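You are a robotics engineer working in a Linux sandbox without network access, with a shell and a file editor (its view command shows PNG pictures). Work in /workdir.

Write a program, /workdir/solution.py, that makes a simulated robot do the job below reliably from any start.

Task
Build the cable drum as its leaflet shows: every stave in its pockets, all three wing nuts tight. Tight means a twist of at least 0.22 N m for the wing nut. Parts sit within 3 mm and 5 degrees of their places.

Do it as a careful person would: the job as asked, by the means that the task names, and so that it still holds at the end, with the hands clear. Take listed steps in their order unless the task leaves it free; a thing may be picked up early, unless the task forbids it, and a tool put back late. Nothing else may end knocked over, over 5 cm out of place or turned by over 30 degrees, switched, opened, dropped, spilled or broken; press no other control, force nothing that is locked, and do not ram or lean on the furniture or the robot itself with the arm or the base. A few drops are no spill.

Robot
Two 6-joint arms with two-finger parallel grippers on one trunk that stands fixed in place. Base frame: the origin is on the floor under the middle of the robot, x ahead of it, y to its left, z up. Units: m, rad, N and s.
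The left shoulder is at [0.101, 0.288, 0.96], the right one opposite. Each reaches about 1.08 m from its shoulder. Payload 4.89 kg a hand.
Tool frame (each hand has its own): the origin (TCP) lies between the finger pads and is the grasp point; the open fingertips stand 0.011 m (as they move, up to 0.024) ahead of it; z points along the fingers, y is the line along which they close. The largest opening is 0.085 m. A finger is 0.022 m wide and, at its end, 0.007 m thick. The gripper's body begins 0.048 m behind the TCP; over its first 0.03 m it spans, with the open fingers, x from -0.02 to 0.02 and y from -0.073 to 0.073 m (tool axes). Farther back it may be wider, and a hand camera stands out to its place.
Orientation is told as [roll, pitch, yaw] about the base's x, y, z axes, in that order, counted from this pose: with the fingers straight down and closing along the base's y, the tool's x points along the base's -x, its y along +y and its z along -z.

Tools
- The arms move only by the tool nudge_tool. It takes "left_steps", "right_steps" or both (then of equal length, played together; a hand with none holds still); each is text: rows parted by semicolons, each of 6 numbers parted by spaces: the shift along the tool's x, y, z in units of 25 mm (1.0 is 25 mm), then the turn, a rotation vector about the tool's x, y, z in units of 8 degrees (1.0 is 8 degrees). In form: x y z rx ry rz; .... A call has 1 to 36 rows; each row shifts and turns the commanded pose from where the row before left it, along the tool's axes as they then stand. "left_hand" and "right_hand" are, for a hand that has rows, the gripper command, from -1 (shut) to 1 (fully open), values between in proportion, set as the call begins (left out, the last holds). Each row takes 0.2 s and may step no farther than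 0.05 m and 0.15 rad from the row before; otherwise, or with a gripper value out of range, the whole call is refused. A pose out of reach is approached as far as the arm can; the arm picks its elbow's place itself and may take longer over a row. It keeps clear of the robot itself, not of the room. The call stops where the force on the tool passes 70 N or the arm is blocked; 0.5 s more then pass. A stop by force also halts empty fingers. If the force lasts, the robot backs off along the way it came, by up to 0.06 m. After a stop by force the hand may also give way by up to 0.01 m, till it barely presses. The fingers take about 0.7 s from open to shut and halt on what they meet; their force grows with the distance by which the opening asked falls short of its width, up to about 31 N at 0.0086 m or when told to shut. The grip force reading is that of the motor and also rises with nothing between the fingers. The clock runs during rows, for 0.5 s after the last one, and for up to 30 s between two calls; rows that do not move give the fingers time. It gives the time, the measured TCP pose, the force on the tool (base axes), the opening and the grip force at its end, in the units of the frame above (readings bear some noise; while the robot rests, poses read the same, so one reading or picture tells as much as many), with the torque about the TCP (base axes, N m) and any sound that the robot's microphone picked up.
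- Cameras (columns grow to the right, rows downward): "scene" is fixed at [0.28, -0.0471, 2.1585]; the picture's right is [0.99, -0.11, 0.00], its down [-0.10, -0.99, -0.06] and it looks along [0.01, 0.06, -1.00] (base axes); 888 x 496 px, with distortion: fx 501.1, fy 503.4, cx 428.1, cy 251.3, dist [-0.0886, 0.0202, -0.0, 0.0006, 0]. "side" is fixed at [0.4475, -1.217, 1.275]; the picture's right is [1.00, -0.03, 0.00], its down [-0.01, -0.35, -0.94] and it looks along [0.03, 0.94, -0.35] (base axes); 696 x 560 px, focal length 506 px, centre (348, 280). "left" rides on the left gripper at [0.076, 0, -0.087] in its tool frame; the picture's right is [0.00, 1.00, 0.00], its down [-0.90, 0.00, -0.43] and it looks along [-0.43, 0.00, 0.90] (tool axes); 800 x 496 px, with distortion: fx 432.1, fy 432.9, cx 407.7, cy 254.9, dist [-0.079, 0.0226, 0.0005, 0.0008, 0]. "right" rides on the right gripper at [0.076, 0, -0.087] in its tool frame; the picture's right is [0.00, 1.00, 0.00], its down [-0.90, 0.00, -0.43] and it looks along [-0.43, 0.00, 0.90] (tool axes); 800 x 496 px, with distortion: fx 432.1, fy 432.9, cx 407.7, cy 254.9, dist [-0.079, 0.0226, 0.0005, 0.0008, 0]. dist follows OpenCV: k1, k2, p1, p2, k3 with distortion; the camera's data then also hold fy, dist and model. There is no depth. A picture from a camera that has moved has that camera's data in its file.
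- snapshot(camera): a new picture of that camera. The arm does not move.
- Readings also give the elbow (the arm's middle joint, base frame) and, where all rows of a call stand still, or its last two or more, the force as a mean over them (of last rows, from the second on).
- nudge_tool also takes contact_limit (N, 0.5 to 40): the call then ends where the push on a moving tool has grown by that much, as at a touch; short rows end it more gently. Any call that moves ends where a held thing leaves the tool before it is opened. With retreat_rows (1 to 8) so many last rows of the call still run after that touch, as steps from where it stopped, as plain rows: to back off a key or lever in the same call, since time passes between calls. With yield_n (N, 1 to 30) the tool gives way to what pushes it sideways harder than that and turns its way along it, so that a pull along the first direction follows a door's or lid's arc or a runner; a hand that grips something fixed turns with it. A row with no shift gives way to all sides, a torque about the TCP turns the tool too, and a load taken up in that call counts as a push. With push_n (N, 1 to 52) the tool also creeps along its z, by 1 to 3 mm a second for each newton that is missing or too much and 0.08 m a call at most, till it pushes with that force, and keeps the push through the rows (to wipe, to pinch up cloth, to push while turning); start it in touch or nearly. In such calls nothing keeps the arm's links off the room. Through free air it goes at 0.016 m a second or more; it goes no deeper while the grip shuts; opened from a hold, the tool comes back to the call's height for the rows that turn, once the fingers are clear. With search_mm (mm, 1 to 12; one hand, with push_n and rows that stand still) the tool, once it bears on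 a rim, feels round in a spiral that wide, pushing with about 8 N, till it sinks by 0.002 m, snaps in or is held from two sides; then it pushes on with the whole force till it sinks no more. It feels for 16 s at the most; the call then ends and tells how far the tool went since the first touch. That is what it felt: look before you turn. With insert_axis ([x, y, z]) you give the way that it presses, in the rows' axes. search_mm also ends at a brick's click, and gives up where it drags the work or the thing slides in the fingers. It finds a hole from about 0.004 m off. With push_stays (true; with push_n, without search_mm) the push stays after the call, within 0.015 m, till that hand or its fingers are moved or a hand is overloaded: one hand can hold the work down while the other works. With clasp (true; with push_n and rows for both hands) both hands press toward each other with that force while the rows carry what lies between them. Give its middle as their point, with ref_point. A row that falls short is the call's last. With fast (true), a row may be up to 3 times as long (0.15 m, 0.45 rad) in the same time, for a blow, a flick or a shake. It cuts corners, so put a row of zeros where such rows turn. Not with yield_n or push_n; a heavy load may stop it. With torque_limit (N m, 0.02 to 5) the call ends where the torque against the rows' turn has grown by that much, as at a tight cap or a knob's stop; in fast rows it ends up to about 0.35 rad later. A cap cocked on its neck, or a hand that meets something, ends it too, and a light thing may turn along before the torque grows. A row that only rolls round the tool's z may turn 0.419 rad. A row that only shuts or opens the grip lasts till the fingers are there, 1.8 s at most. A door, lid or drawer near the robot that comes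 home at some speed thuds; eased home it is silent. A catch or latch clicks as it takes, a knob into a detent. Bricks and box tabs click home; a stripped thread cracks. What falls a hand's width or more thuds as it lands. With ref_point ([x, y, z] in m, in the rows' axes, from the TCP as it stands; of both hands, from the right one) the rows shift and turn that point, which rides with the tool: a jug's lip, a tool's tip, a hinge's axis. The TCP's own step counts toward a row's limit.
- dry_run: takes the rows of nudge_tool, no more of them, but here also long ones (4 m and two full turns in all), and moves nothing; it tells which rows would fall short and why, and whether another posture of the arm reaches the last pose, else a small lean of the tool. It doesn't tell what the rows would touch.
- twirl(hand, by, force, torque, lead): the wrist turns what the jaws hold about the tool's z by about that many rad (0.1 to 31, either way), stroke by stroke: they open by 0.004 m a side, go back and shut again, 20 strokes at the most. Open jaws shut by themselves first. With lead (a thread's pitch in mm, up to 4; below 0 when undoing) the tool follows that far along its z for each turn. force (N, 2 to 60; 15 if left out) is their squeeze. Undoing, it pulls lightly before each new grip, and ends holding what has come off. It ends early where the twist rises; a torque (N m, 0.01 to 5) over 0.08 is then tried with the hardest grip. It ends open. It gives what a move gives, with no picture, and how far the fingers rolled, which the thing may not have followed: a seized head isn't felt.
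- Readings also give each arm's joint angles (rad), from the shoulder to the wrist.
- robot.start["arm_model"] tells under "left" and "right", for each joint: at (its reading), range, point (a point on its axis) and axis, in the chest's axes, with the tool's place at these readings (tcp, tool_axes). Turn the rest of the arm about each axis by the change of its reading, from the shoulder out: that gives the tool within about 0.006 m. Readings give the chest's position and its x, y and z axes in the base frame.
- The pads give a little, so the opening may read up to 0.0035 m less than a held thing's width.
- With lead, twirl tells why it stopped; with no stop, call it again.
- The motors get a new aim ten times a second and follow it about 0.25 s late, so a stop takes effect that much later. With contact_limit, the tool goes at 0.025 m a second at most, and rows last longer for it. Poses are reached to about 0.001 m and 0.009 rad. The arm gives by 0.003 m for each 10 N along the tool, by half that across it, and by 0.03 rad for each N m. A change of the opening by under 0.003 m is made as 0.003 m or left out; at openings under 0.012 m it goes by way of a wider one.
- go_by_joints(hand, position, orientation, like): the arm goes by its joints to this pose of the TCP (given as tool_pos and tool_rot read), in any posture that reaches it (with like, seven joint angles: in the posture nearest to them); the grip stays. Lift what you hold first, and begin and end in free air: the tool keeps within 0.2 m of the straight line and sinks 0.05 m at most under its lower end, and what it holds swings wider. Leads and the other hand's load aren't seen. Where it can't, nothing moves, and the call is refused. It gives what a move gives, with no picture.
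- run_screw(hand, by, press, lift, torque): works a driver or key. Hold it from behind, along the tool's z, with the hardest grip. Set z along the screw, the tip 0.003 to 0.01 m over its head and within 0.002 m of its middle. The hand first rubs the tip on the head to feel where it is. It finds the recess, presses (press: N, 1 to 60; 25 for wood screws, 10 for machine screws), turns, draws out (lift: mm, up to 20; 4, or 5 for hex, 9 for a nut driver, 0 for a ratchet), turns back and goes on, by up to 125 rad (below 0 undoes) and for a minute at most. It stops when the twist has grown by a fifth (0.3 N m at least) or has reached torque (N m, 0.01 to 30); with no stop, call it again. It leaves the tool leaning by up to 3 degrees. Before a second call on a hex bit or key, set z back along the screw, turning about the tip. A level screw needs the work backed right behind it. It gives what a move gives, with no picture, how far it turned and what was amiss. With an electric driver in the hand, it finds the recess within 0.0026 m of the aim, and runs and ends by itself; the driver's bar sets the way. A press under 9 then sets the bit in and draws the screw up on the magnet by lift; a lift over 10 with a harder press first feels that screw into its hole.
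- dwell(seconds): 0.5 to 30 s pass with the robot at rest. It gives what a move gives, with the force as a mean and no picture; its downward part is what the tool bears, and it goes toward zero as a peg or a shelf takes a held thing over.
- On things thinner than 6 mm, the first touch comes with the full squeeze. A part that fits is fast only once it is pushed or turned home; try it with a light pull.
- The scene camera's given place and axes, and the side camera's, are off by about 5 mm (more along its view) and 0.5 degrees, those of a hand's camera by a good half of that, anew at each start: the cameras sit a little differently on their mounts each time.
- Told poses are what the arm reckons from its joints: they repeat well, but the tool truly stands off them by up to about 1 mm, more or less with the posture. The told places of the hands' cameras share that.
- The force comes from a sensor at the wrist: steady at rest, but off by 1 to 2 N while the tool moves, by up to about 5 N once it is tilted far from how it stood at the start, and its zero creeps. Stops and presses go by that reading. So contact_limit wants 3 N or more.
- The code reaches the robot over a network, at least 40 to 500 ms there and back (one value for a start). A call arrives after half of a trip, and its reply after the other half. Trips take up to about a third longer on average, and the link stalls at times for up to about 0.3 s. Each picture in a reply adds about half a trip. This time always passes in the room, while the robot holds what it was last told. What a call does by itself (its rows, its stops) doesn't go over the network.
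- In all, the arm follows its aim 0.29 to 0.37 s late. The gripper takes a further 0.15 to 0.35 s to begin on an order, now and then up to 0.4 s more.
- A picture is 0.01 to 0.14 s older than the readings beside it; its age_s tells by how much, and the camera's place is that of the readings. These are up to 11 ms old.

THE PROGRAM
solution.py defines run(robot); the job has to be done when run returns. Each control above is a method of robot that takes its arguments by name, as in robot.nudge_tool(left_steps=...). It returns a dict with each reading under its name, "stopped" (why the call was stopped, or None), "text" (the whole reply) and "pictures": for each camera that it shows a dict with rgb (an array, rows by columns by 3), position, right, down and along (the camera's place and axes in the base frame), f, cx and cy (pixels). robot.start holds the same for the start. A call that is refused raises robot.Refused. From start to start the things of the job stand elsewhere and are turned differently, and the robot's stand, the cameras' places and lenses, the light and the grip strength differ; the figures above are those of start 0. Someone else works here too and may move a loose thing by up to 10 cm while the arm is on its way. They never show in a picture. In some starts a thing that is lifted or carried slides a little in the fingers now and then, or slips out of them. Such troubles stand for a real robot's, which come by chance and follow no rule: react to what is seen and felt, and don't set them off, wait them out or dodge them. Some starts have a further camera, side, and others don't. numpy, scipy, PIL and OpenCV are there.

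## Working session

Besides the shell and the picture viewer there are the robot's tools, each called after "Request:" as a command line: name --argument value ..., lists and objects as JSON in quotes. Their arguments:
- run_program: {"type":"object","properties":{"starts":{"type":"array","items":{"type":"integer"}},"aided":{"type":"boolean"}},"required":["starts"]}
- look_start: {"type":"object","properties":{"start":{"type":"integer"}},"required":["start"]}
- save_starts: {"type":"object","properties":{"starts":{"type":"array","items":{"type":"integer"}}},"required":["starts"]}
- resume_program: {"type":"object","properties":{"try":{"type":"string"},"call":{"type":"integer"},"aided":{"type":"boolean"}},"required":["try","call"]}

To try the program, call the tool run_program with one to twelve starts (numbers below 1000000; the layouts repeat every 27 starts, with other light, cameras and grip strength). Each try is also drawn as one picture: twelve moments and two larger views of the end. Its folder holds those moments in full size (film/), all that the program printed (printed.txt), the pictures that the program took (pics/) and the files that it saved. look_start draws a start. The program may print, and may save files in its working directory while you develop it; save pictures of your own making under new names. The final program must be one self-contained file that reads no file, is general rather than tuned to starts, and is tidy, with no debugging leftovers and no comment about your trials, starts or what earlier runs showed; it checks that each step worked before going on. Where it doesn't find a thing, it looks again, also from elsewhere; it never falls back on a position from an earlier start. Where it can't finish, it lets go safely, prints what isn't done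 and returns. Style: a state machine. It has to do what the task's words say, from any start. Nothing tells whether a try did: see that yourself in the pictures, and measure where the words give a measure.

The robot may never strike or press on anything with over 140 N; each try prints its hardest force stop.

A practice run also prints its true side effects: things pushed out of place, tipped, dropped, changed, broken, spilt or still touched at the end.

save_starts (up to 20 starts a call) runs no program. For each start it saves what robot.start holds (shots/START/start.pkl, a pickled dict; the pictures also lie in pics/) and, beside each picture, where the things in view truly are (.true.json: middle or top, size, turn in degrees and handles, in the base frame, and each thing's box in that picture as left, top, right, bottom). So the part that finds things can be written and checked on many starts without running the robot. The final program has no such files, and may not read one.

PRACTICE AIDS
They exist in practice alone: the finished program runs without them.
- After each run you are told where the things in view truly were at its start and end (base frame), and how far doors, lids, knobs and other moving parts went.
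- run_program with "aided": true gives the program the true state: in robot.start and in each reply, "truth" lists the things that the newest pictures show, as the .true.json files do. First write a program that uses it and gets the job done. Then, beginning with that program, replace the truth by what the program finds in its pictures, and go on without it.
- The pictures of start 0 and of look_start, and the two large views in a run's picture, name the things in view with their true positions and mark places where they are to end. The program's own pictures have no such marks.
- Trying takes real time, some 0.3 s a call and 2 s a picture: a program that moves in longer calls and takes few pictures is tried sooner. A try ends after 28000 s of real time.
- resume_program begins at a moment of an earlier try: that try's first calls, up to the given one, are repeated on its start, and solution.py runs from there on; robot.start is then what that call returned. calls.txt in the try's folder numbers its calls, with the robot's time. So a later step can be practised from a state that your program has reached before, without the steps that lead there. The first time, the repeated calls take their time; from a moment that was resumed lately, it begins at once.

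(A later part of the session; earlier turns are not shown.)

```bash
cd /workdir && cat src/d_world.py
```

```text
# ---------------------------------------------------------------- what is known of the bench
class Bench:
    """Where the things are and how far the work has come."""

    def __init__(self):
        self.z, self.z_felt = None, False
        self.base = self.cover = self.rack = None
        self.cover_home = None
        self.loose = []                     # staves, washers and nuts that are not built in yet
        self.table = self.clutter = None    # maps: the bench top, and the heights of things unknown
        self.filled = set()                 # pockets with a stave
        self.covered = False
        self.washered, self.nutted, self.tight = set(), set(), set()    # bolts

    def pocket(self, index):
        return self.base.pose @ POCKETS[index]

    def on_bolt(self, index, height=0.0):
        """A pose on a bolt's axis, so high over the top flange."""
        return self.base.pose @ Pose(BOLTS[index] + EZ * (COVER_H + height))

    def spare(self, *kinds):
        return [part for part in self.loose if part.kind in kinds]

    def missing(self, kind):
        built, needed = {"stave": (self.filled, POCKETS), "washer": (self.washered, BOLTS), "nut": (self.nutted, BOLTS)}[kind]
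        return len(needed) - len(built) - len(self.spare(kind))

    def seated(self):
        return [Part("stave", self.pocket(i)) for i in self.filled]

    def fastened(self):
        return [Part("washer", self.on_bolt(i)) for i in self.washered] + [Part("nut", self.on_bolt(i, WASHER_T)) for i in self.nutted]

    def parts(self):
        return [p for p in (self.base, self.cover, self.rack) if p] + self.seated() + self.fastened() + self.loose

    def racked(self, part):
        return part.pose.lean < 0.02 and min(np.linalg.norm(self.rack.pose(slot.p) - part.middle) for slot in SLOTS) < 0.004

    @property
    def cover_in_the_way(self):
        return not self.covered and apart(self.cover.middle, self.base.middle) < 2 * FLANGE_R - 0.01

    def height_for(self, hang=0.0):
        """How high the TCP travels, with so much hanging under it."""
        top = max(self.z + FLANGE_T + BOLT_H, *(part.corners[:, 2].max() for part in self.loose + [self.cover]))
        return top + 0.015 + max(hang, 0.05)

    def floors(self):
        """The level surfaces that stand out of the mat, as solids."""
        return [part.pose(PIECES[part.kind][0]) for part in (self.base, self.rack, self.cover) if part.pose.lean < 0.03]

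    # ------------------------------------------------------------ surveys
    def update(self, views):
        self.update_flanges(views)
        self.update_rack([v.behind(solids_of([self.base, self.cover] + self.seated())) for v in views])
        self.loose = []
        if self.covered:
            self.update_nuts(views)
        elif not self.cover_in_the_way:
            self.update_staves(views)
        self.update_maps(views)
        self.update_small_parts(views)
        self.update_maps(views)

    def update_flanges(self, views):
        cover = find_cover(views)
        if cover is None:
            raise Trouble("the top flange is not in sight")
        if self.covered and cover.lean < 0.04 and abs(cover.p[2] - self.on_bolt(0).p[2]) < 0.005:
            self.move_drum(cover)
            return
        self.covered = False
        cover = fit(views, COVER, cover, (0.003, 0.003, 0.003, 0.02, 0.02, 0.03), (3, 2)).pose
        self.cover = Part("cover", Pose(cover.p, rz(cover.yaw)) if cover.lean < 0.025 else cover)
        self.cover_home = self.cover_home or self.cover.pose
        if self.base and self.cover_in_the_way:
            return
        views = [v.behind(solids_of([self.cover])) for v in views]
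        base = find_base(views)
        if base is None:
            raise Trouble("the base flange is not in sight")
        if not self.z_felt:
            self.z = base.p[2] - FLANGE_T
        if self.filled and apart(base.p, self.base.middle) < 0.006:
            self.refit_bolts(views)
        else:
            self.base, self.filled = Part("base", base.at_height(self.z + FLANGE_T)), set()
            self.refit_base(views, least=0.2)

    def update_rack(self, views):
        rack = find_rack(views, self.z, self.rack and self.rack.pose.at_height(self.z))
        if rack is None and self.rack is None:
            raise Trouble("the stave rack is not in sight")
        self.rack = Part("rack", rack or self.rack.pose)

    def stave_search(self, views):
        return StaveSearch([v.behind(solids_of([self.base])[1:], 1) for v in views], [solids_of([p])[0] for p in (self.base, self.cover)])

    def check_pockets(self, search):
        """Only a stave that stands straight in its pocket counts as set; one that leans there is loose."""
        poses = {i: search.standing_in(self.pocket(i), deg(12.5)) for i in range(len(POCKETS))}
        self.filled = {i for i, pose in poses.items() if pose and pose.lean < 0.01}
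        self.loose += [Part("stave", pose) for i, pose in poses.items() if pose and i not in self.filled]

    def update_staves(self, views):
        search = self.stave_search(views)
        self.check_pockets(search)
        self.loose += [Part("stave", pose) for pose in (search.standing_in(self.rack.pose @ slot, deg(9)) for slot in SLOTS) if pose]
        if self.missing("stave") > 0:
            self.update_maps(views)
            bulky = PLAN.grown((PLAN.room(self.clutter > 0) > 0.035).astype(np.uint8), 0.045) > 0
            for part in self.seated() + self.loose:
                search.accept(part.pose)
            while self.missing("stave") > 0 and (pose := search.stray(np.maximum(self.z, PLAN.heights(self.floors())), self.table & ~bulky)):
                search.accept(pose)
                self.loose.append(Part("stave", pose))

    def update_nuts(self, views):
        """A nut that has not been turned onto its bolt is loose, even if it sits there."""
        for index in range(len(BOLTS)):
            there = share(views, self.on_bolt(index, BOLT_OUT - 0.0015)(ring(12) * 0.006), "is_amber") > 0.4
            if not there:
                self.nutted.discard(index)
                self.tight.discard(index)
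            elif index not in self.nutted:
                view = min(views, key=lambda v: apart(v.camera.p + EX * 0.05, self.on_bolt(index).p))
                self.loose.append(Part("nut", self.find_nut(index, view, BOLT_OUT - 0.002)))

    def update_small_parts(self, views):
        """Look on the mat, and for what is still missing on the flanges and on the rack."""
        grounds = [(None, self.z, "is_mat"), (self.cover, self.cover.middle[2], "is_wood"), (self.rack, self.z + RACK_H, "is_grey")]
        for part, z, colour in grounds + [(self.base, self.z + FLANGE_T, "is_wood")]:
            if self.missing("washer") <= 0 and self.missing("nut") <= 0:
                break
            region = PLAN.heights(solids_of([part])) > 0 if part else PLAN.room(self.table) > 0.006
            hiding = [solid for solid in solids_of(self.parts()) if solid[:, 2].max() > z + 0.003]
            for found in find_small_parts([v.behind(hiding) for v in views], region, z, colour):
                bolt = min(range(len(BOLTS)), key=lambda i: apart(self.on_bolt(i).p, found.middle))
                if self.missing(found.kind) <= 0:
                    continue
                if self.covered and found.kind == "washer" and np.linalg.norm(self.on_bolt(bolt).p - found.pose.p) < 0.005:
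                    self.washered.add(bolt)
                else:
                    self.loose.append(found)

    def update_maps(self, views):
        """Whatever is on the bench and is neither mat nor a known part is taken to rise steeply from its edge."""
        solids = solids_of(self.parts())
        mat = gather([v.behind(solids) for v in views], PLAN.points(self.z), "is_mat")[0] > 0.45
        known = mat | (PLAN.grown(PLAN.heights(solids), 0.006) > 0)
        _, labels = cv2.connectedComponents((PLAN.room(known) > 0.012).astype(np.uint8))
        top = PLAN.grown((labels == labels[PLAN.index(self.base.middle)]).astype(np.uint8), 0.012)
        self.table = cv2.fillConvexPoly(np.zeros_like(top), cv2.convexHull(cv2.findNonZero(top)), 1) > 0
        unknown = ~known & (PLAN.room(self.table) > 0.01)
        unknown &= PLAN.grown((PLAN.room(unknown) > 0.005).astype(np.uint8), 0.008) > 0
        self.clutter = unknown * (self.z + np.minimum(0.01 + 2 * PLAN.room(~known), 0.28)).astype(np.float32)

    # ------------------------------------------------------------ close looks
    def move_drum(self, pose):
        """Follow the drum to where it is seen, keeping the numbers of its bolts and pockets."""
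        turn = wrap(pose.yaw - self.base.pose.yaw, deg(120))
        self.base.pose = Pose([*pose.p[:2], self.z + FLANGE_T], self.base.pose.R @ rz(turn))
        if self.covered:
            self.cover.pose = self.base.pose.raised(COVER_H)

    def refit_base(self, views, hiding=(), least=0.3):
        views = [v.behind(solids_of([self.base])[1:] + solids_of(self.seated() + list(hiding))) for v in views]
        found = fit(views, BASE, self.base.pose, ON_PLANE, (9, 5, 2))
        if found.support < least or found.count < 40:
            raise Trouble("the base flange is not where it was")
        self.move_drum(found.pose)

    def refit_bolts(self, views):
        """Follow the base by the tips of its bolts, which no stave hides."""
        guesses = around(self.base.pose, (0, 0.006, 0.001), (1, 0.006, 0.001), (5, deg(7), deg(1)))
        found = fit(views, BOLT_ENDS, best_guess(views, BOLT_ENDS, guesses, 0.001), ON_PLANE, (3, 2))
        if found.support < 0.3 or found.count < 20:
            raise Trouble("the bolts are not where they were")
        self.move_drum(found.pose)

    def refit_drum(self, view):
        """Follow the closed drum by its top flange."""
        found = fit([view.behind(solids_of(self.fastened()))], COVER, self.cover.pose, (0.004, 0.004, 0.002, 0.005, 0.005, 0.01), (9, 5, 2))
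        if found.support < 0.3 or found.count < 15 or abs(found.pose.p[2] - self.cover.middle[2]) > 0.004:
            raise Trouble("the top flange does not sit on the drum")
        self.move_drum(found.pose)

    def refit(self, part, view):
        """Find a loose part or the top flange again in a close picture."""
        eye, frame = view.camera.p, Pose(part.middle)
        nearer = [p for p in self.loose + self.seated() if p is not part and np.linalg.norm(p.middle - eye) < np.linalg.norm(part.middle - eye)]
        views = [view.behind(solids_of(nearer + [self.base])[:-4 if self.covered else None] if part is not self.cover else [])]
        shape = {"stave": STAVE_CLOSE, "nut": NUT, "washer": WASHER, "cover": COVER}[part.kind]
        guess = best_guess(views, shape, around(part.pose, (0, 0.007, 0.001), (1, 0.007, 0.001), frame=frame), 0.001)
        found = track(views, shape, guess, ON_PLANE * (1, 1, 0, 0, 0, part.kind != "washer"), frame)
        if part.kind == "nut":
            other = fit_nut(views, np.array([*found.pose(EZ * NUT_H / 2)[:2], part.corners[:, 2].min()]))
            found = other if other.count * other.support > 1.25 * found.count * found.support else found
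        if found.support < 0.45 or found.count < 10:
            raise Trouble(f"the {part.kind} is not where it was")
        return found.pose

    def find_bolt(self, index, view):
        """Where a bolt's axis meets the top flange, from a close picture of its end or of its washer."""
        shape = WASHER if index in self.washered else BOLT_END
        guess = best_guess([view], shape, around(self.on_bolt(index), (0, 0.006, 0.0005), (1, 0.006, 0.0005)), 0.0007)
        found = track([view], shape, guess, (0.002, 0.002, 0, 0, 0, 0))
        if found.support < 0.25:
            raise Trouble("the bolt is not where it was")
        return found.pose

    def find_nut(self, index, view, height=WASHER_T + 0.003):
        """The pose of the nut that sits about so high on a bolt."""
        guesses = around(self.on_bolt(index, height), (0, 0.005, 0.001), (1, 0.005, 0.001), (2, 0.004, 0.002))
        turns = [best_guess([view], NUT, [g.spun(a) for g in guesses], 0.001) for a in angles(36)[:18]]
        found = best_fit(fit([view], NUT, t, (0.001, 0.001, 0.003, 0, 0, 0.1), (4,)) for t in turns)
        found = track([view], NUT, found.pose, (0.001, 0.001, 0.002, 0, 0, 0.1))
        if found.support < 0.45:
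            raise Trouble("no nut is seen on the bolt")
        return found.pose
```

```bash
cd /workdir && cat src/e_plan.py && cat src/f_arm.py
```

```text
# ---------------------------------------------------------------- planning grasps and places
def skin(solids, spacing):
    """Points all over the faces of convex solids."""
    points = []
    for corners in solids:
        for a, b, c in corners[ConvexHull(corners).simplices]:
            n = int(max(np.linalg.norm(b - a), np.linalg.norm(c - a)) / spacing) + 1
            points += [a + (b - a) * i / n + (c - a) * j / n for i in range(n + 1) for j in range(n + 1 - i)]
    points = np.array(points)
    return points[np.unique(np.round(points / spacing * 1.5), axis=0, return_index=True)[1]]


BODY_SKIN = skin(BODY, 0.01)
WRIST_SKIN = 0.065 * np.concatenate([ring(12) * np.cos(a) - EZ * np.sin(a) for a in deg([0, 25, 50, 80])])
MARGINS = (0.008, 0.004, 0.0015)
HOVER = 0.045
Grasp = namedtuple("Grasp", "tool width opening")
Transfer = namedtuple("Transfer", "side part grasp goal")


@functools.lru_cache(maxsize=None)
def finger_skin(opening):
    return skin(finger_solids(opening), 0.004)


def hover(side, pose):
    return drawn_in(side, pose.raised(HOVER))


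class Terrain:
    """The heights that a hand has to stay above."""

    def __init__(self, bench, without=None, reserved=()):
        self.bench = bench
        self.things = np.maximum(bench.clutter, PLAN.heights(solids_of(p for p in bench.parts() if p is not without) + list(reserved)))
        sides = PLAN.xy[bench.table][:, 1]
        beside = (PLAN.xy[..., 1] > sides.max() + 0.13) | (PLAN.xy[..., 1] < sides.min() - 0.13)
        ground = np.where(beside, 2.0, bench.z * PLAN.grown(bench.table.astype(np.uint8), 0.01))
        self.tops = {m: np.maximum(ground, PLAN.grown(self.things, m) + m) for m in MARGINS}

    def clears(self, side, pose, opening, margin):
        wrists = (posture(side, pose).wrists[:, None] + WRIST_SKIN).reshape(-1, 3)
        points = np.r_[pose(finger_skin(round(opening, 3))), pose(BODY_SKIN) - EZ * 0.01, wrists]
        return (points[:, 2] > self.tops[margin][PLAN.index(points)] - 0.0015).all()

    def admits(self, side, pose, opening, margin):
        """Whether the hand can come down to this pose and leave it again."""
        if not reachable(side, pose):
            return False
        low, high = hover(side, pose), drawn_in(side, pose.at_height(max(pose.p[2] + HOVER, self.bench.height_for())))
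        way = [pose, low, high] + [low.moved((end.p - low.p) * t) for end in (pose, high) for t in (0.3, 0.6)]
        if apart(high.p, pose.p) < 1e-6:
            way = way[:1]
        return reachable(side, high) and all(self.clears(side, p, opening, margin) for p in way)

    def spots(self, side, near, radius):
        """Free places on the mat within easy reach, the best first."""
        low = PLAN.room((self.things == 0) & self.bench.table)
        tall = PLAN.room(self.things < self.bench.z + 0.05)
        cost = apart(PLAN.xy, near) - 4 * np.minimum(low, radius + 0.04) - 2 * np.minimum(tall, 0.14)
        suits = (low > radius + 0.014) & (tall > 0.08) & (distance_from(side, PLAN.xy) < 0.82)
        return [np.array([*PLAN.xy[cell], self.bench.z]) for cell in PLAN.peaks(np.where(suits, 2 - cost, 0), 0, 0.04)]


def low_grasp(point, yaw, tilt, width, play=0.012):
    """Take a point between the pads so that their lowest corner is 7 mm under it."""
    inset = np.interp(abs(tilt), deg([0, 30, 45, 60]), [FINGER_HALF, 0.007, 0.00535, 0.00406])
    back = (0.007 - inset * np.sin(abs(tilt))) / np.cos(tilt)
    R = facing(yaw, tilt)
    return Grasp(Pose(point - R @ (np.sign(tilt) * (FINGER_HALF - inset), 0, fingertip(width) - back), R), width, width + play)


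def fitting_grasps(part):
    """Grasps from above, in which an upright part can be built in."""
    if not part.upright:
        return []
    if part.kind == "stave":
        return [Grasp(part.pose @ Pose(EZ * STAVE_L / 2, facing(a, deg(t))), STAVE_T, 0.03) for t in (0, 7, -7, 14, -14) for a in angles(2)]
    if part.kind == "nut":
        return [low_grasp(part.pose.p + EZ * 0.0115, part.pose.yaw + np.pi / 2 + a, 0, NUT_SPAN) for a in angles(2)]
    if part.kind == "cover":
        return [low_grasp(part.pose.p + EZ * 0.0095, a, 0, 2 * BUSH_R, 0.02) for a in deg([0, 30, -30])]
    return [low_grasp(part.pose.p + EZ * WASHER_T, a, 0, 2 * WASHER_R) for a in angles(12)]


def carrying_grasps(part, z):
    """Any grasps of a part on the mat, the safest first."""
    if part.kind == "washer":
        return [low_grasp(part.pose.p + EZ * WASHER_T, a, deg(t), 2 * WASHER_R) for t in (0, -15, -25, -35, -45, 20, -55) for a in angles(18)]
    point, yaw = part.pose(EZ * NUT_WIDEST), part.pose.yaw + np.pi / 2
    if not part.upright:
        point[2] = z + NUT_R
    grasps = [low_grasp(point, yaw + a, deg(t), NUT_SPAN) for t in (0, -50, -60, 30, 40, -15, 15, -30, -40) for a in angles(2)]
    grasps += [g._replace(tool=g.tool @ Pose(EX * shift), opening=NUT_SPAN + 0.007) for g in grasps[:2] for shift in (0, 0.006, -0.006)]
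    if not part.upright:
        point = np.array([*part.middle[:2], z + NUT_R])
        grasps += [low_grasp(point, part.pose.yaw + a, deg(t), NUT_H) for t in (0, -20, 20, -40) for a in angles(2)]
    return grasps


def plan_pick(bench, parts, arms):
    """The best of these parts to build in as it stands, with hand and grasp; None if there is none."""
    for margin in MARGINS[:2]:
        for part in parts:
            terrain = Terrain(bench, part)
            for side in sides_by_distance(part.middle):
                grasps = sorted(fitting_grasps(part), key=lambda g: 100 * g.tool.lean + abs(posture(side, g.tool).roll - arms[side].roll))
                for grasp in grasps:
                    if terrain.admits(side, grasp.tool, grasp.opening, margin):
                        return Transfer(side, part, grasp, None)
    return None


def plan_staging(bench, part, reserved=()):
    """How to bring a part to a free spot: standing it up if that can be done in one go, else as it lies."""
    terrain, ahead = Terrain(bench, part), Terrain(bench, part, reserved)
    spots = {side: ahead.spots(side, part.middle, 0.02) for side in MIRROR}

    def rights(side, part, grasp, margin):
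        turned = part.pose.inv() @ grasp.tool
        return turned.R[2, 2] < -0.45 and turned.R[2, 0] > -0.7

    def handy(side, part):
        """Whether the next step can be taken with the part in this pose."""
        grasps = fitting_grasps(part) or [g for g in carrying_grasps(part, bench.z) if rights(side, part, g, 0)]
        return any(ahead.admits(side, g.tool, g.opening, MARGINS[0]) for g in grasps)

    for margin, stand_up in ((MARGINS[0], True), (MARGINS[1], True), (MARGINS[0], False), (MARGINS[1], False), (MARGINS[2], False)):
        for side in sides_by_distance(part.middle):
            for grasp in carrying_grasps(part, bench.z):
                if stand_up and not rights(side, part, grasp, margin) or not terrain.admits(side, grasp.tool, grasp.opening, margin):
                    continue
                held = grasp.tool.inv() @ part.pose
                attitude = Pose() if stand_up else part.pose.moved(-part.middle * LEVEL - EZ * bench.z)
                for spot in spots[side]:
                    goals = [Pose(spot, rz(a)) @ attitude for a in angles(16)]
                    for goal in sorted(goals, key=lambda g: awkwardness(side, g @ held.inv(), grasp.tool)):
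                        if terrain.admits(side, goal @ held.inv(), grasp.opening, MARGINS[0]) and handy(side, Part(part.kind, goal)):
                            return Transfer(side, part, grasp, goal)
    return None


def awkwardness(side, pose, before):
    q = posture(side, pose)
    return abs(q.roll - posture(side, before).roll) + 2 * abs(q.bend - np.pi / 2) + 2 * max(q.pitch, 0)


def building_site(bench):
    """Where to drag the base so that the hands reach all round it; None if it stands well."""
    others = np.maximum(bench.clutter, PLAN.heights(solids_of([bench.cover, bench.rack])))
    shortfall = np.max([distance_from(sides_by_distance(bench.rack.middle)[0], PLAN.xy) - 0.822,
                        *(distance_from(side, PLAN.xy) - 0.86 for side in MIRROR),
                        FLANGE_R - 0.006 - PLAN.room(bench.table), FLANGE_R + 0.006 - PLAN.room(others == 0)], axis=0)
    if shortfall[PLAN.index(bench.base.middle)] <= max(0, shortfall.min() + 0.006):
        return None
    cost = np.maximum(shortfall, -0.012) + 0.02 * apart(PLAN.xy, bench.base.middle) - 0.05 * PLAN.room(bench.table)
    return np.array([*PLAN.xy[np.unravel_index(cost.argmin(), PLAN.shape)], bench.base.middle[2]])


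def drag_path(base, bolt, site):
    """The base's poses as it is dragged by a bolt: it slides along and turns after the bolt."""
    count = int(np.ceil(apart(base.p, site) / 0.014))
    step, poses = (site - base.p) / count, [base]
    for _ in range(count):
        poses.append(poses[-1].moved(step).spun(np.cross(poses[-1].R @ bolt, step)[2] / 0.088 ** 2))
    return poses


def plan_drag(bench, site):
    """Hand, bolt and grasp with which to drag the base to the site."""
    base, terrain = bench.base.pose, Terrain(bench, bench.base)
    for tilt in deg([0, 15, 30]):
        for bolt in sorted(BOLTS, key=lambda b: apart(base(b), site))[:2]:
            for side in sides_by_distance(base(bolt)):
                yaws = sorted(angles(12), key=lambda a: abs(np.cos(a - heading(site - base.p))) + abs(wrap(a)) / 4)
                for yaw in yaws:
                    tool = Pose(base(bolt + EZ * (BOLT_H - 0.022)), facing(yaw, -tilt))
                    ends = [tool, tool.moved(drag_path(base, bolt, site)[-1](bolt) - base(bolt))]
                    if all(terrain.admits(side, end, 0.03, MARGINS[0]) for end in ends):
                        return side, bolt, tool.R
    raise Trouble("no hand can get at the base flange")


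# ---------------------------------------------------------------- moving an arm
Load = namedtuple("Load", "part held width origin")     # held: the part's pose in the tool frame
# How a held part shows, how exactly it is gripped, and the ways (tool axis, reach, step) in which it may slide.
IN_HAND = {"stave": (STAVE_CLOSE, (0.0015, 0.0003, 0.0015, 0.005, 0.02, 0.005),
                     [(0, 0.008, 0.002), (2, 0.015, 0.0015), (4, deg(15), deg(3))]),
           "cover": (COVER, (0.001, 0.0005, 0.001, 0.005, 0.01, 0.03),
                     [(0, 0.006, 0.002), (2, 0.008, 0.002), (4, deg(12), deg(2)), (5, deg(16), deg(2))]),
           "washer": (WASHER, (0.001, 0.0003, 0.0003, 0, 0.005, 0), [(0, 0.008, 0.002)]),
           "nut": (NUT, (0.001, 0.0005, 0.0005, 0.01, 0.03, 0.03),
                   [(0, 0.006, 0.002), (2, 0.006, 0.002), (3, deg(12), deg(4)), (4, deg(20), deg(5)), (5, deg(12), deg(4))])}


class Arm:
    def __init__(self, robot, side, readings):
        self.robot, self.side, self.readings = robot, side, readings
        self.mount = self.balance = self.load = None

    def reading(self, name):
        return self.readings[f"{self.side}_{name}"]

    @property
    def pose(self):
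        return Pose(self.reading("tool_pos"), Rotation.from_euler("xyz", self.reading("tool_rot")).as_matrix() @ DOWN)

    @property
    def roll(self):
        return posture(self.side, self.pose).roll

    @property
    def twist(self):
        """Torque against a clockwise roll."""
        return -self.pose.R[:, 2] @ self.reading("wrist_torque")

    @property
    def carried(self):
        return self.pose @ self.load.held

    def holds(self, width):
        return width - 0.004 < self.reading("width") < width + 0.002

    def aim(self, goal):
        """The tool pose that brings the load to this pose."""
        return goal @ self.load.held.inv()

    def line(self, start, goal, step):
        """Poses along a straight line, with the wrist rolling the way that its range allows."""
        lean = swing(start.R[:, 2], goal.R[:, 2])
        roll = heading(((rot(lean) @ start.R).T @ goal.R)[:, 0])
        by_wrist = posture(self.side, goal).roll - posture(self.side, start).roll
        roll += 2 * np.pi * np.round((by_wrist - roll) / (2 * np.pi))
        count = int(np.ceil(max(1, np.linalg.norm(goal.p - start.p) / step, np.hypot(np.linalg.norm(lean), roll) / 0.14)))
        return [Pose(start.p + (goal.p - start.p) * t, rot(lean * t) @ start.R @ rz(roll * t))
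                for t in np.arange(1, count + 1) / count]

    def play(self, poses, opening=None, **limits):
        """Send the poses as rows. True if one of the limits ended the move; any other stop is trouble."""
        hand = {} if opening is None else {self.side + "_hand": float(np.clip(2 * opening / OPEN - 1, -1, 1))}
        for first in range(0, len(poses), 36):
            batch = poses[first:first + 36]
            steps = [a.inv() @ b for a, b in zip([self.pose] + batch, batch)]
            rows = [np.r_[s.p / 0.025, Rotation.from_matrix(s.R).as_rotvec() / deg(8)] for s in steps]
            text = ";".join(" ".join(f"{v:.5f}" for v in row) for row in rows)
            self.readings.update(self.robot.nudge_tool(**{self.side + "_steps": text}, **hand, **limits))
            if self.load and not self.holds(self.load.width):
                raise Trouble(f"the {self.load.part.kind} has slipped")
            if self.readings["stopped"] and not limits:
                raise Trouble(self.readings["stopped"])
            if self.readings["stopped"]:
                return True
        return False

    def move(self, goal, opening=None, step=0.04):
        self.play(self.line(self.pose, goal, step) + [goal], opening)

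    def settle(self, goal, within=0.0004):
        """Go to a pose and correct the landing."""
        for _ in range(3):
            if apart(self.pose.p, goal.p) < within and abs(self.pose.p[2] - goal.p[2]) < 0.001 and self.pose.angle_to(goal) < 0.008:
                break
            self.move(goal)

    def travel(self, goal, height, opening=None):
        """Up to the height, across, and down to the goal."""
        up, over = (drawn_in(self.side, p.at_height(max(p.p[2], height))) for p in (self.pose, goal))
        way = [self.pose] + [up, up] * int(up.p[2] > self.pose.p[2] + 0.003)
        way += [drawn_in(self.side, p) for p in self.line(up, over, 0.04)]
        way += [over] * int(over.p[2] > goal.p[2] + 0.003) + [goal, goal]
        self.play([p for a, b in zip(way, way[1:]) for p in self.line(a, b, 0.045)], opening)
        if np.linalg.norm(self.pose.p - goal.p) > 0.004 or self.pose.angle_to(goal) > 0.03:
            self.move(goal)
        if np.linalg.norm(self.pose.p - goal.p) > 0.004:
            raise Trouble(f"the {self.side} hand fell short")

    def feel(self, goal, force, step=0.003):
        """Go slowly; True if the tool touched something on the way."""
        return self.play(self.line(self.pose, goal, step) + [goal], contact_limit=force)

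    def touch_down(self, goal, entry, force):
        """Lower the load from so high over this pose till it bears; gives how far above the pose that is."""
        aim = self.aim(goal)
        if self.pose.p[2] < aim.p[2] + entry - 0.002:
            self.move(self.pose.at_height(aim.p[2] + entry), step=0.01)
        self.settle(aim.raised(entry), 0.0005)
        self.feel(aim.raised(-0.006), force, 0.002 if entry < 0.005 else 0.003)
        return self.carried.p[2] - goal.p[2]

    def lower(self, goal):
        """Bring the open fingers down round a part."""
        if self.feel(goal, 6, 0.005):
            if self.pose.p[2] > goal.p[2] + 0.0025:
                raise Trouble("the fingers met something on their way down")
            goal = goal.at_height(self.pose.p[2] + 0.0007)
        self.settle(goal, 0.0007)

    def grip(self, opening):
        self.play([self.pose], opening)

    def rise(self):
        """Straight up at first, then as the reach allows."""
        clear, end = self.pose.raised(0.018), hover(self.side, self.pose)
        self.play(self.line(self.pose, clear, 0.01) + self.line(clear, end, 0.02) + [end])

    def let_go(self, play=0.012):
        self.load = None
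        self.grip(self.reading("width") + play)
        self.rise()

    def turn(self, angle, opening=None, **limits):
        """Set the fingers, then roll about the tool's axis."""
        count = int(np.ceil(abs(angle) / 0.41))
        return self.play([self.pose.spun(angle * k / count) for k in range(opening is None, count + 1)], opening, **limits)

    def shoot(self):
        return self.robot.snapshot(camera=self.side)["pictures"][self.side], self.pose, self.reading("width")

    def view(self, shot):
        picture, pose, width = shot
        return View(picture, pose, self.mount, width, self.balance)

    def look(self):
        return self.view(self.shoot())

    def calibrate(self, pictures):
        self.mount, self.balance = find_mount(pictures), find_balance(pictures)
        if self.mount is None or self.balance is None:
            self.mount = None
            raise Trouble(f"the {self.side} camera could not be calibrated")

    def check_load(self, view):
        """See how the load sits between the fingers, in case it has slid. False if that cannot be told."""
        shape, slack, slides = IN_HAND[self.load.part.kind]
        pads = self.pose @ Pose(EZ * 0.015)
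        found = track([view], shape, self.carried, slack, pads)
        slid = best_fit(track([view], shape, pose, slack, pads) for span in slides for pose in around(self.carried, span, frame=pads))
        if slid.support > max(0.8, found.support + 0.06):
            found = slid
        if found.support > 0.35:
            self.load = self.load._replace(held=self.pose.inv() @ found.pose)
        return found.support > 0.35
```

```bash
cd /workdir && cat src/g_job.py
```

```text
# ---------------------------------------------------------------- the job
class State(Enum):
    SURVEY = auto()
    CHOOSE = auto()
    STAGE = auto()
    MOVE_BASE = auto()
    SET_STAVE = auto()
    SET_COVER = auto()
    SET_WASHER = auto()
    START_NUT = auto()
    TIGHTEN_NUT = auto()
    INSPECT = auto()
    RECOVER = auto()
    FINISH = auto()
    END = auto()


PARK = {side: Pose(flip @ (0.48, -0.42, 1.06), DOWN) for side, flip in MIRROR.items()}
# Where the hands look from: x, y, z, then heading and tilt in degrees. The rounds take turns.
ROUNDS = [{"right": [(0.68, -0.14, 1.08, 0, 0), (0.8, -0.2, 1.08, 0, 8), (0.68, -0.4, 1.08, 0, 0)],
           "left": [(0.68, 0.4, 1.08, 0, 0), (0.86, 0.36, 1.08, 0, 8), (0.82, 0.12, 1.08, 0, 15), (0.68, 0.12, 1.08, 0, 0)]},
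          {"right": [(0.74, -0.46, 1.06, 20, 5), (0.86, -0.3, 1.06, 20, 15), (0.8, -0.06, 1.06, 10, 18), (0.64, -0.24, 1.06, 0, 0)],
           "left": [(0.74, 0.46, 1.06, -20, 5), (0.92, 0.3, 1.06, 0, 22), (0.76, 0.02, 1.06, -10, 10), (0.62, 0.24, 1.06, 0, 0)]}]
TIGHT = 0.3                     # N m; the task asks for 0.22
MOST_TROUBLES, MOST_STEPS = 14, 220


class Job:
    def __init__(self, robot):
        readings = dict(robot.start)
        self.robot = robot
        self.arms = {side: Arm(robot, side, readings) for side in MIRROR}
        self.bench = Bench()
        self.transfer = None
        self.surveys = self.troubles = self.steps = 0
        self.done = False

    def step(self, state):
        self.steps += 1
        try:
            return getattr(self, state.name.lower())()
        except (Trouble, self.robot.Refused) as trouble:
            print(f"{state.name}: {trouble}")
            self.troubles += 1
            if state is State.FINISH:
                return State.END
            return State.RECOVER if self.troubles <= MOST_TROUBLES else State.FINISH

    # ------------------------------------------------------------ shared actions
    def travel(self, arm, goal, opening=None):
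        hang = arm.pose.p[2] - Part(arm.load.part.kind, arm.carried).corners[:, 2].min() if arm.load else 0
        arm.travel(goal, PARK[arm.side].p[2] if self.bench.z is None else self.bench.height_for(hang), opening)

    def park(self, arm):
        if apart(arm.pose.p, PARK[arm.side].p) > 0.06:
            self.travel(arm, PARK[arm.side])

    def use(self, side):
        """This arm, with the other one out of its way."""
        for arm in self.arms.values():
            if arm.side != side:
                self.park(arm)
        return self.arms[side]

    def take(self, transfer):
        """Look at the part from just above, close on it and lift it clear."""
        side, part, grasp, _ = transfer
        arm = self.use(side)
        self.travel(arm, hover(side, grasp.tool), grasp.opening)
        before, part.pose = Part(part.kind, part.pose), self.bench.refit(part, arm.look())
        turn = Rotation.from_matrix(part.pose.R @ before.pose.R.T).as_rotvec()[2]
        tool = Pose(part.middle, rz(turn)) @ grasp.tool.moved(-before.middle)
        arm.lower(tool)
        arm.grip(0)
        if not arm.holds(grasp.width):
            raise Trouble(f"the fingers missed the {part.kind}")
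        held = tool.inv() @ part.pose
        held.p[::2] = (arm.pose.inv() @ part.pose).p[::2]
        arm.load = Load(part, held, grasp.width, part.pose)
        if part in self.bench.loose:
            self.bench.loose.remove(part)
        arm.rise()
        return arm

    def feel_round(self, arm, goal, entry, force, spacing):
        """Lower the load toward its place again and again, keeping near where it sank most; yields how high it stops."""
        shifts, best, lowest = [ORIGIN, *ring(6) * spacing, *ring(12) * 2 * spacing], ORIGIN, np.inf
        for _ in range(14):
            shift = shifts.pop(np.argmin(apart(shifts, best) + 0.1 * apart(shifts, ORIGIN)))
            height = arm.touch_down(goal.moved(shift), entry, force)
            yield height
            if height < lowest - 0.0006:
                best, lowest = shift, height

    def seat(self, arm, goal, entry, force, spacing):
        if not any(height < 0.0035 for height in self.feel_round(arm, goal, entry, force, spacing)):
            raise Trouble(f"the {arm.load.part.kind} does not go into its place")

    def set_down(self, arm, goal):
        """Put the load on the bench or into the rack."""
        part = arm.load.part
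        self.travel(arm, hover(arm.side, arm.aim(goal)))
        arm.check_load(arm.look())
        arm.move(drawn_in(arm.side, arm.aim(goal).raised(0.012)), step=0.015)
        arm.feel(arm.aim(goal).raised(-0.003), 5)
        if arm.carried.p[2] > goal.p[2] + 0.005:
            raise Trouble(f"something is in the way of the {part.kind}")
        part.pose = Pose([*arm.carried.p[:2], goal.p[2]], goal.R)
        if part is not self.bench.cover:
            self.bench.loose.append(part)
        arm.move(arm.pose.raised(0.0005))
        arm.let_go()

    def feel_bench(self):
        """Touch the mat with the fingertips to learn its height."""
        side = sides_by_distance(self.bench.rack.middle)[0]
        terrain = Terrain(self.bench)
        for spot in terrain.spots(side, self.bench.base.middle, 0.01):
            tool = Pose(spot + EZ * fingertip(0.02), DOWN)
            if terrain.admits(side, tool, 0.02, MARGINS[0]):
                arm = self.use(side)
                self.travel(arm, tool.raised(0.02), 0.02)
                touched = arm.feel(tool.raised(-0.01), 4, 0.002)
                z = arm.pose.p[2] - fingertip(arm.reading("width"))
                arm.move(hover(side, arm.pose))
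                if touched and abs(z - spot[2]) < 0.006:
                    self.bench.z, self.bench.z_felt = z, True
                    return
        raise Trouble("the bench top could not be felt")

    # ------------------------------------------------------------ states
    def survey(self):
        vantages, views = ROUNDS[self.surveys % len(ROUNDS)], []
        self.surveys += 1
        for side in vantages:
            arm, shots = self.use(side), []
            for x, y, z, yaw, tilt in vantages[side]:
                self.travel(arm, drawn_in(side, Pose((x, y, z), facing(deg(yaw), deg(tilt)))), OPEN)
                shots.append(arm.shoot())
            if arm.mount is None:
                arm.calibrate([shot[0] for shot in shots])
            views += map(arm.view, shots)
        self.bench.update(views)
        if not self.bench.z_felt:
            self.feel_bench()
            self.bench.update(views)
        return State.CHOOSE

    def choose(self):
        """The next step in the leaflet's order."""
        bench = self.bench
        if self.steps > MOST_STEPS:
            return State.FINISH
        if not bench.filled:
            site = building_site(bench)
            if self.plan_clearing(bench.base.middle if site is None else site):
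                return State.STAGE
            if site is not None:
                return State.MOVE_BASE
        if len(bench.filled) < len(POCKETS):
            return self.fetch("stave", State.SET_STAVE)
        if not bench.covered:
            self.transfer = plan_pick(bench, [bench.cover], self.arms)
            if self.transfer is None:
                raise Trouble("no hand can get at the top flange")
            return State.SET_COVER
        if len(bench.washered) < len(BOLTS):
            return self.fetch("washer", State.SET_WASHER)
        if bench.nutted - bench.tight:
            return State.TIGHTEN_NUT
        if len(bench.nutted) < len(BOLTS):
            return self.fetch("nut", State.START_NUT)
        return State.INSPECT

    def plan_clearing(self, site):
        """Plan to move a small part out of the base's way, or from where the drum would shut it in."""
        track_of_base = np.linspace(self.bench.base.middle, site, 12)
        reserved = [cylinder(FLANGE_R, 0, COVER_H, site)] + [cylinder(FLANGE_R + 0.01, -FLANGE_T, 0, p) for p in track_of_base]
        for part in sorted(self.bench.spare("washer", "nut"), key=lambda p: apart(p.middle, site)):
            near = apart(part.middle, site) < FLANGE_R + (0.05 if part.kind == "washer" else 0.075)
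            if near or apart(track_of_base, part.middle).min() < FLANGE_R + 0.032 < apart(self.bench.base.middle, part.middle) + 0.002:
                self.transfer = plan_staging(self.bench, part, reserved)
                if self.transfer:
                    return True
        return False

    def fetch(self, kind, then):
        """Plan to pick a part of this kind, or first to bring one to where it can be picked."""
        parts = sorted(self.bench.spare(kind), key=lambda p: distance_from(sides_by_distance(p.middle)[0], p.middle))
        self.transfer = plan_pick(self.bench, parts, self.arms)
        if self.transfer:
            return then
        for part in parts:
            self.transfer = plan_staging(self.bench, part)
            if self.transfer:
                return State.STAGE
        raise Trouble(f"no {kind} is in sight and in reach")

    def stage(self):
        self.set_down(self.take(self.transfer), self.transfer.goal)
        return State.CHOOSE

    def move_base(self):
        """Drag the base by one of its bolts."""
        bench = self.bench
        site = building_site(bench)
        side, bolt, R = plan_drag(bench, site)
        arm = self.use(side)

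        def tool_at(base):
            return Pose(base(bolt + EZ * (BOLT_H - 0.022)) - R[:, 2] * 0.002, R)

        self.travel(arm, drawn_in(side, tool_at(bench.base.pose).raised(0.07)), 0.034)
        bench.refit_base([arm.look()])
        arm.lower(tool_at(bench.base.pose))
        arm.grip(0)
        if not arm.holds(2 * BOLT_R):
            raise Trouble("the fingers missed the bolt")
        path = drag_path(bench.base.pose, bolt, site)
        if arm.play([tool_at(pose).at_height(arm.pose.p[2]) for pose in path[1:] + path[-1:]]) or not arm.holds(2 * BOLT_R):
            raise Trouble("the base flange did not follow")
        arm.grip(0.034)
        arm.move(arm.pose.raised(0.09))
        views = [arm.look()]
        guesses = around(path[-1], (0, 0.021, 0.003), (1, 0.021, 0.003), (5, deg(16), deg(2)))
        bench.base.pose = best_guess(views, BASE, guesses, 0.003, 60)
        bench.refit_base(views)
        return State.CHOOSE

    def set_stave(self):
        """Staves go in side by side round the ring, with the camera on the side that is still open."""
        bench = self.bench
        side = self.transfer.side
        first = min(range(9), key=lambda i: abs(wrap(heading(bench.pocket(i).p - bench.base.middle) + np.pi / 2)))
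        index = next((i for i in range(9) if i not in bench.filled and (i - 1) % 9 in bench.filled), first)
        arm = self.take(self.transfer)

        def goal():
            return bench.pocket(index).spun(flip)

        def cost(turn):
            tool = arm.aim(bench.pocket(index).spun(turn))
            ahead = tool.R[:, 0] @ bench.pocket(index).R[:, 0] > 0
            return (abs(posture(side, tool).roll) > ROLL_LIMIT - 0.1, not ahead)

        flip = min(angles(2), key=cost)
        self.travel(arm, drawn_in(side, arm.aim(goal().at_height(bench.height_for(STAVE_L) - STAVE_L / 2))))
        view = arm.look()
        arm.check_load(view)
        bench.refit_base([view], [Part("stave", arm.carried)])
        arm.move(arm.aim(goal().raised(0.013)), step=0.03)
        self.seat(arm, goal(), 0.013, 8, 0.0015)
        bench.filled.add(index)
        arm.let_go(0.01)
        return State.CHOOSE

    def set_cover(self):
        bench = self.bench
        arm = self.use(self.transfer.side)
        self.travel(arm, Pose(bench.base.middle, DOWN).at_height(bench.height_for()), OPEN)
        bench.refit_bolts([arm.look()])
        self.take(self.transfer)
        goal = min((bench.base.pose.spun(a).raised(COVER_H) for a in angles(3)), key=arm.carried.angle_to)
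        entry = BOLT_OUT + FLANGE_T + 0.004
        self.travel(arm, arm.aim(goal.raised(entry + 0.012)))
        arm.check_load(arm.look())
        self.seat(arm, goal, entry, 10, 0.0016)
        arm.let_go(0.016)
        bench.covered = True
        bench.move_drum(bench.base.pose)
        self.travel(arm, Pose(bench.base.middle + EX * 0.02, DOWN).at_height(bench.height_for()), OPEN)
        bench.refit_drum(arm.look())
        return State.CHOOSE

    def over_bolt(self, arm, index, spins):
        """Hold the load over a bolt in the first of these turns that the wrist allows; gives the load's pose on the top flange."""
        bench = self.bench
        over = BOLT_OUT + 0.03
        spin = next(a for a in spins if reachable(arm.side, arm.aim(bench.on_bolt(index, over).spun(a))))
        self.travel(arm, arm.aim(bench.on_bolt(index, over).spun(spin)))
        view = arm.look()
        arm.check_load(view)
        view = view.behind(solids_of([Part(arm.load.part.kind, arm.carried)]), 1)
        return bench.find_bolt(index, view).spun(spin)

    def set_washer(self):
        """The fingers close along the rim, clear of the bush."""
        bench = self.bench
        index = min(set(range(3)) - bench.washered)
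        arm = self.take(self.transfer)
        camera = (arm.load.held.inv().R)[:, 0]
        inward = heading(-BOLTS[index]) - heading(camera)
        goal = self.over_bolt(arm, index, inward + deg([0, 25, -25, 50, -50]))
        self.seat(arm, goal, BOLT_OUT + 0.003, 5, 0.0015)
        bench.washered.add(index)
        arm.let_go(0.01)
        return State.CHOOSE

    def start_nut(self):
        """Feel for where the nut sinks onto the bolt's tip, and give it its first turn."""
        bench = self.bench
        index = min(set(range(3)) - bench.nutted)
        arm = self.take(self.transfer)
        spins = sorted(angles(48), key=lambda a: abs(posture(arm.side, arm.aim(bench.on_bolt(index).spun(a))).roll + ROLL_LIMIT - 0.2))
        on_tip = self.over_bolt(arm, index, spins).raised(BOLT_OUT)
        astray = arm.touch_down(on_tip.moved(on_tip.R[:, 0] * 0.0035), 0.003, 4)
        if abs(astray) > 0.0025 or not any(height < astray - 0.0016 for height in self.feel_round(arm, on_tip, 0.003, 4, 0.0011)):
            raise Trouble("the nut does not sink onto the bolt")
        nut = Pose(arm.carried.p, on_tip.R).raised(-0.0006)
        turns = np.arange(0, ROLL_LIMIT - 0.15 - arm.roll, 0.135)
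        if arm.play([arm.aim(nut.spun(-a).raised(-a * PITCH / (2 * np.pi))) for a in turns], torque_limit=0.15):
            raise Trouble("the nut jams on the bolt")
        bench.nutted.add(index)
        arm.let_go(0.01)
        return State.CHOOSE

    def tighten_nut(self):
        """Half turns by the wing tips, with the fingertips just over the bush, until the twist is reached."""
        bench = self.bench
        index = min(bench.nutted - bench.tight)
        place = bench.on_bolt(index, BUSH_H + 0.0035 + fingertip(NUT_SPAN))
        arm = self.use(min(MIRROR, key=lambda side: apart(self.arms[side].pose.p, place.p)))
        opening = NUT_SPAN + 0.01
        if apart(arm.pose.p, place.p) > 0.01:
            self.travel(arm, Pose(place.p, DOWN).raised(HOVER), opening)
        nut = bench.find_nut(index, arm.look())
        tools = [Pose([*nut.p[:2], place.p[2]], facing(nut.yaw + np.pi / 2 + a)) for a in angles(2)]
        tool = min(tools, key=lambda t: abs(posture(arm.side, t).roll - (ROLL_LIMIT - 0.15 - 1.5 * np.pi)))
        arm.move(tool.at_height(arm.pose.p[2]))
        arm.lower(tool)
        stroke = ROLL_LIMIT - 0.15 - arm.roll
        for _ in range(18):
            idle = arm.twist
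            resisted = arm.turn(stroke, 0, torque_limit=TIGHT - 0.05)
            if not arm.holds(NUT_SPAN):
                raise Trouble("the fingers slipped off the wings")
            while resisted and arm.twist - idle < TIGHT and arm.roll < ROLL_LIMIT - 0.15 and arm.holds(NUT_SPAN):
                arm.turn(0.15)
            if arm.twist - idle >= TIGHT:
                break
            stroke = ROLL_LIMIT - 0.15 - arm.roll + np.pi
            arm.turn(-np.pi, opening)
            arm.settle(Pose(tool.p, facing(arm.pose.yaw + np.pi)), 0.0006)
        else:
            raise Trouble("the nut does not get tight")
        arm.let_go(0.01)
        if bench.find_nut(index, arm.look()).p[2] > bench.on_bolt(index, WASHER_T).p[2] + 0.003:
            raise Trouble("the nut is tight before it is down")
        bench.tight.add(index)
        return State.CHOOSE

    def inspect(self):
        self.done = True
        return State.FINISH

    def recover(self):
        """Put back what a hand still holds, get clear and look at everything anew."""
        for arm in self.arms.values():
            if arm.load and arm.holds(arm.load.width):
                arm.rise()
                self.set_down(arm, arm.load.origin)
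            elif self.bench.z and arm.pose.p[2] < self.bench.height_for() - 0.01:
                arm.let_go()
            arm.load = None
        return State.SURVEY

    def finish(self):
        for arm in self.arms.values():
            self.park(arm)
        bench = self.bench
        print("The drum is built." if self.done else
              f"Not done: {9 - len(bench.filled)} staves, {1 - bench.covered} top flange, {3 - len(bench.washered)} washers "
              f"and {3 - len(bench.nutted)} nuts are not in place; {3 - len(bench.tight)} nuts are not tight.")
        return State.END


def run(robot):
    job, state = Job(robot), State.SURVEY
    while state is not State.END:
        state = job.step(state)
```

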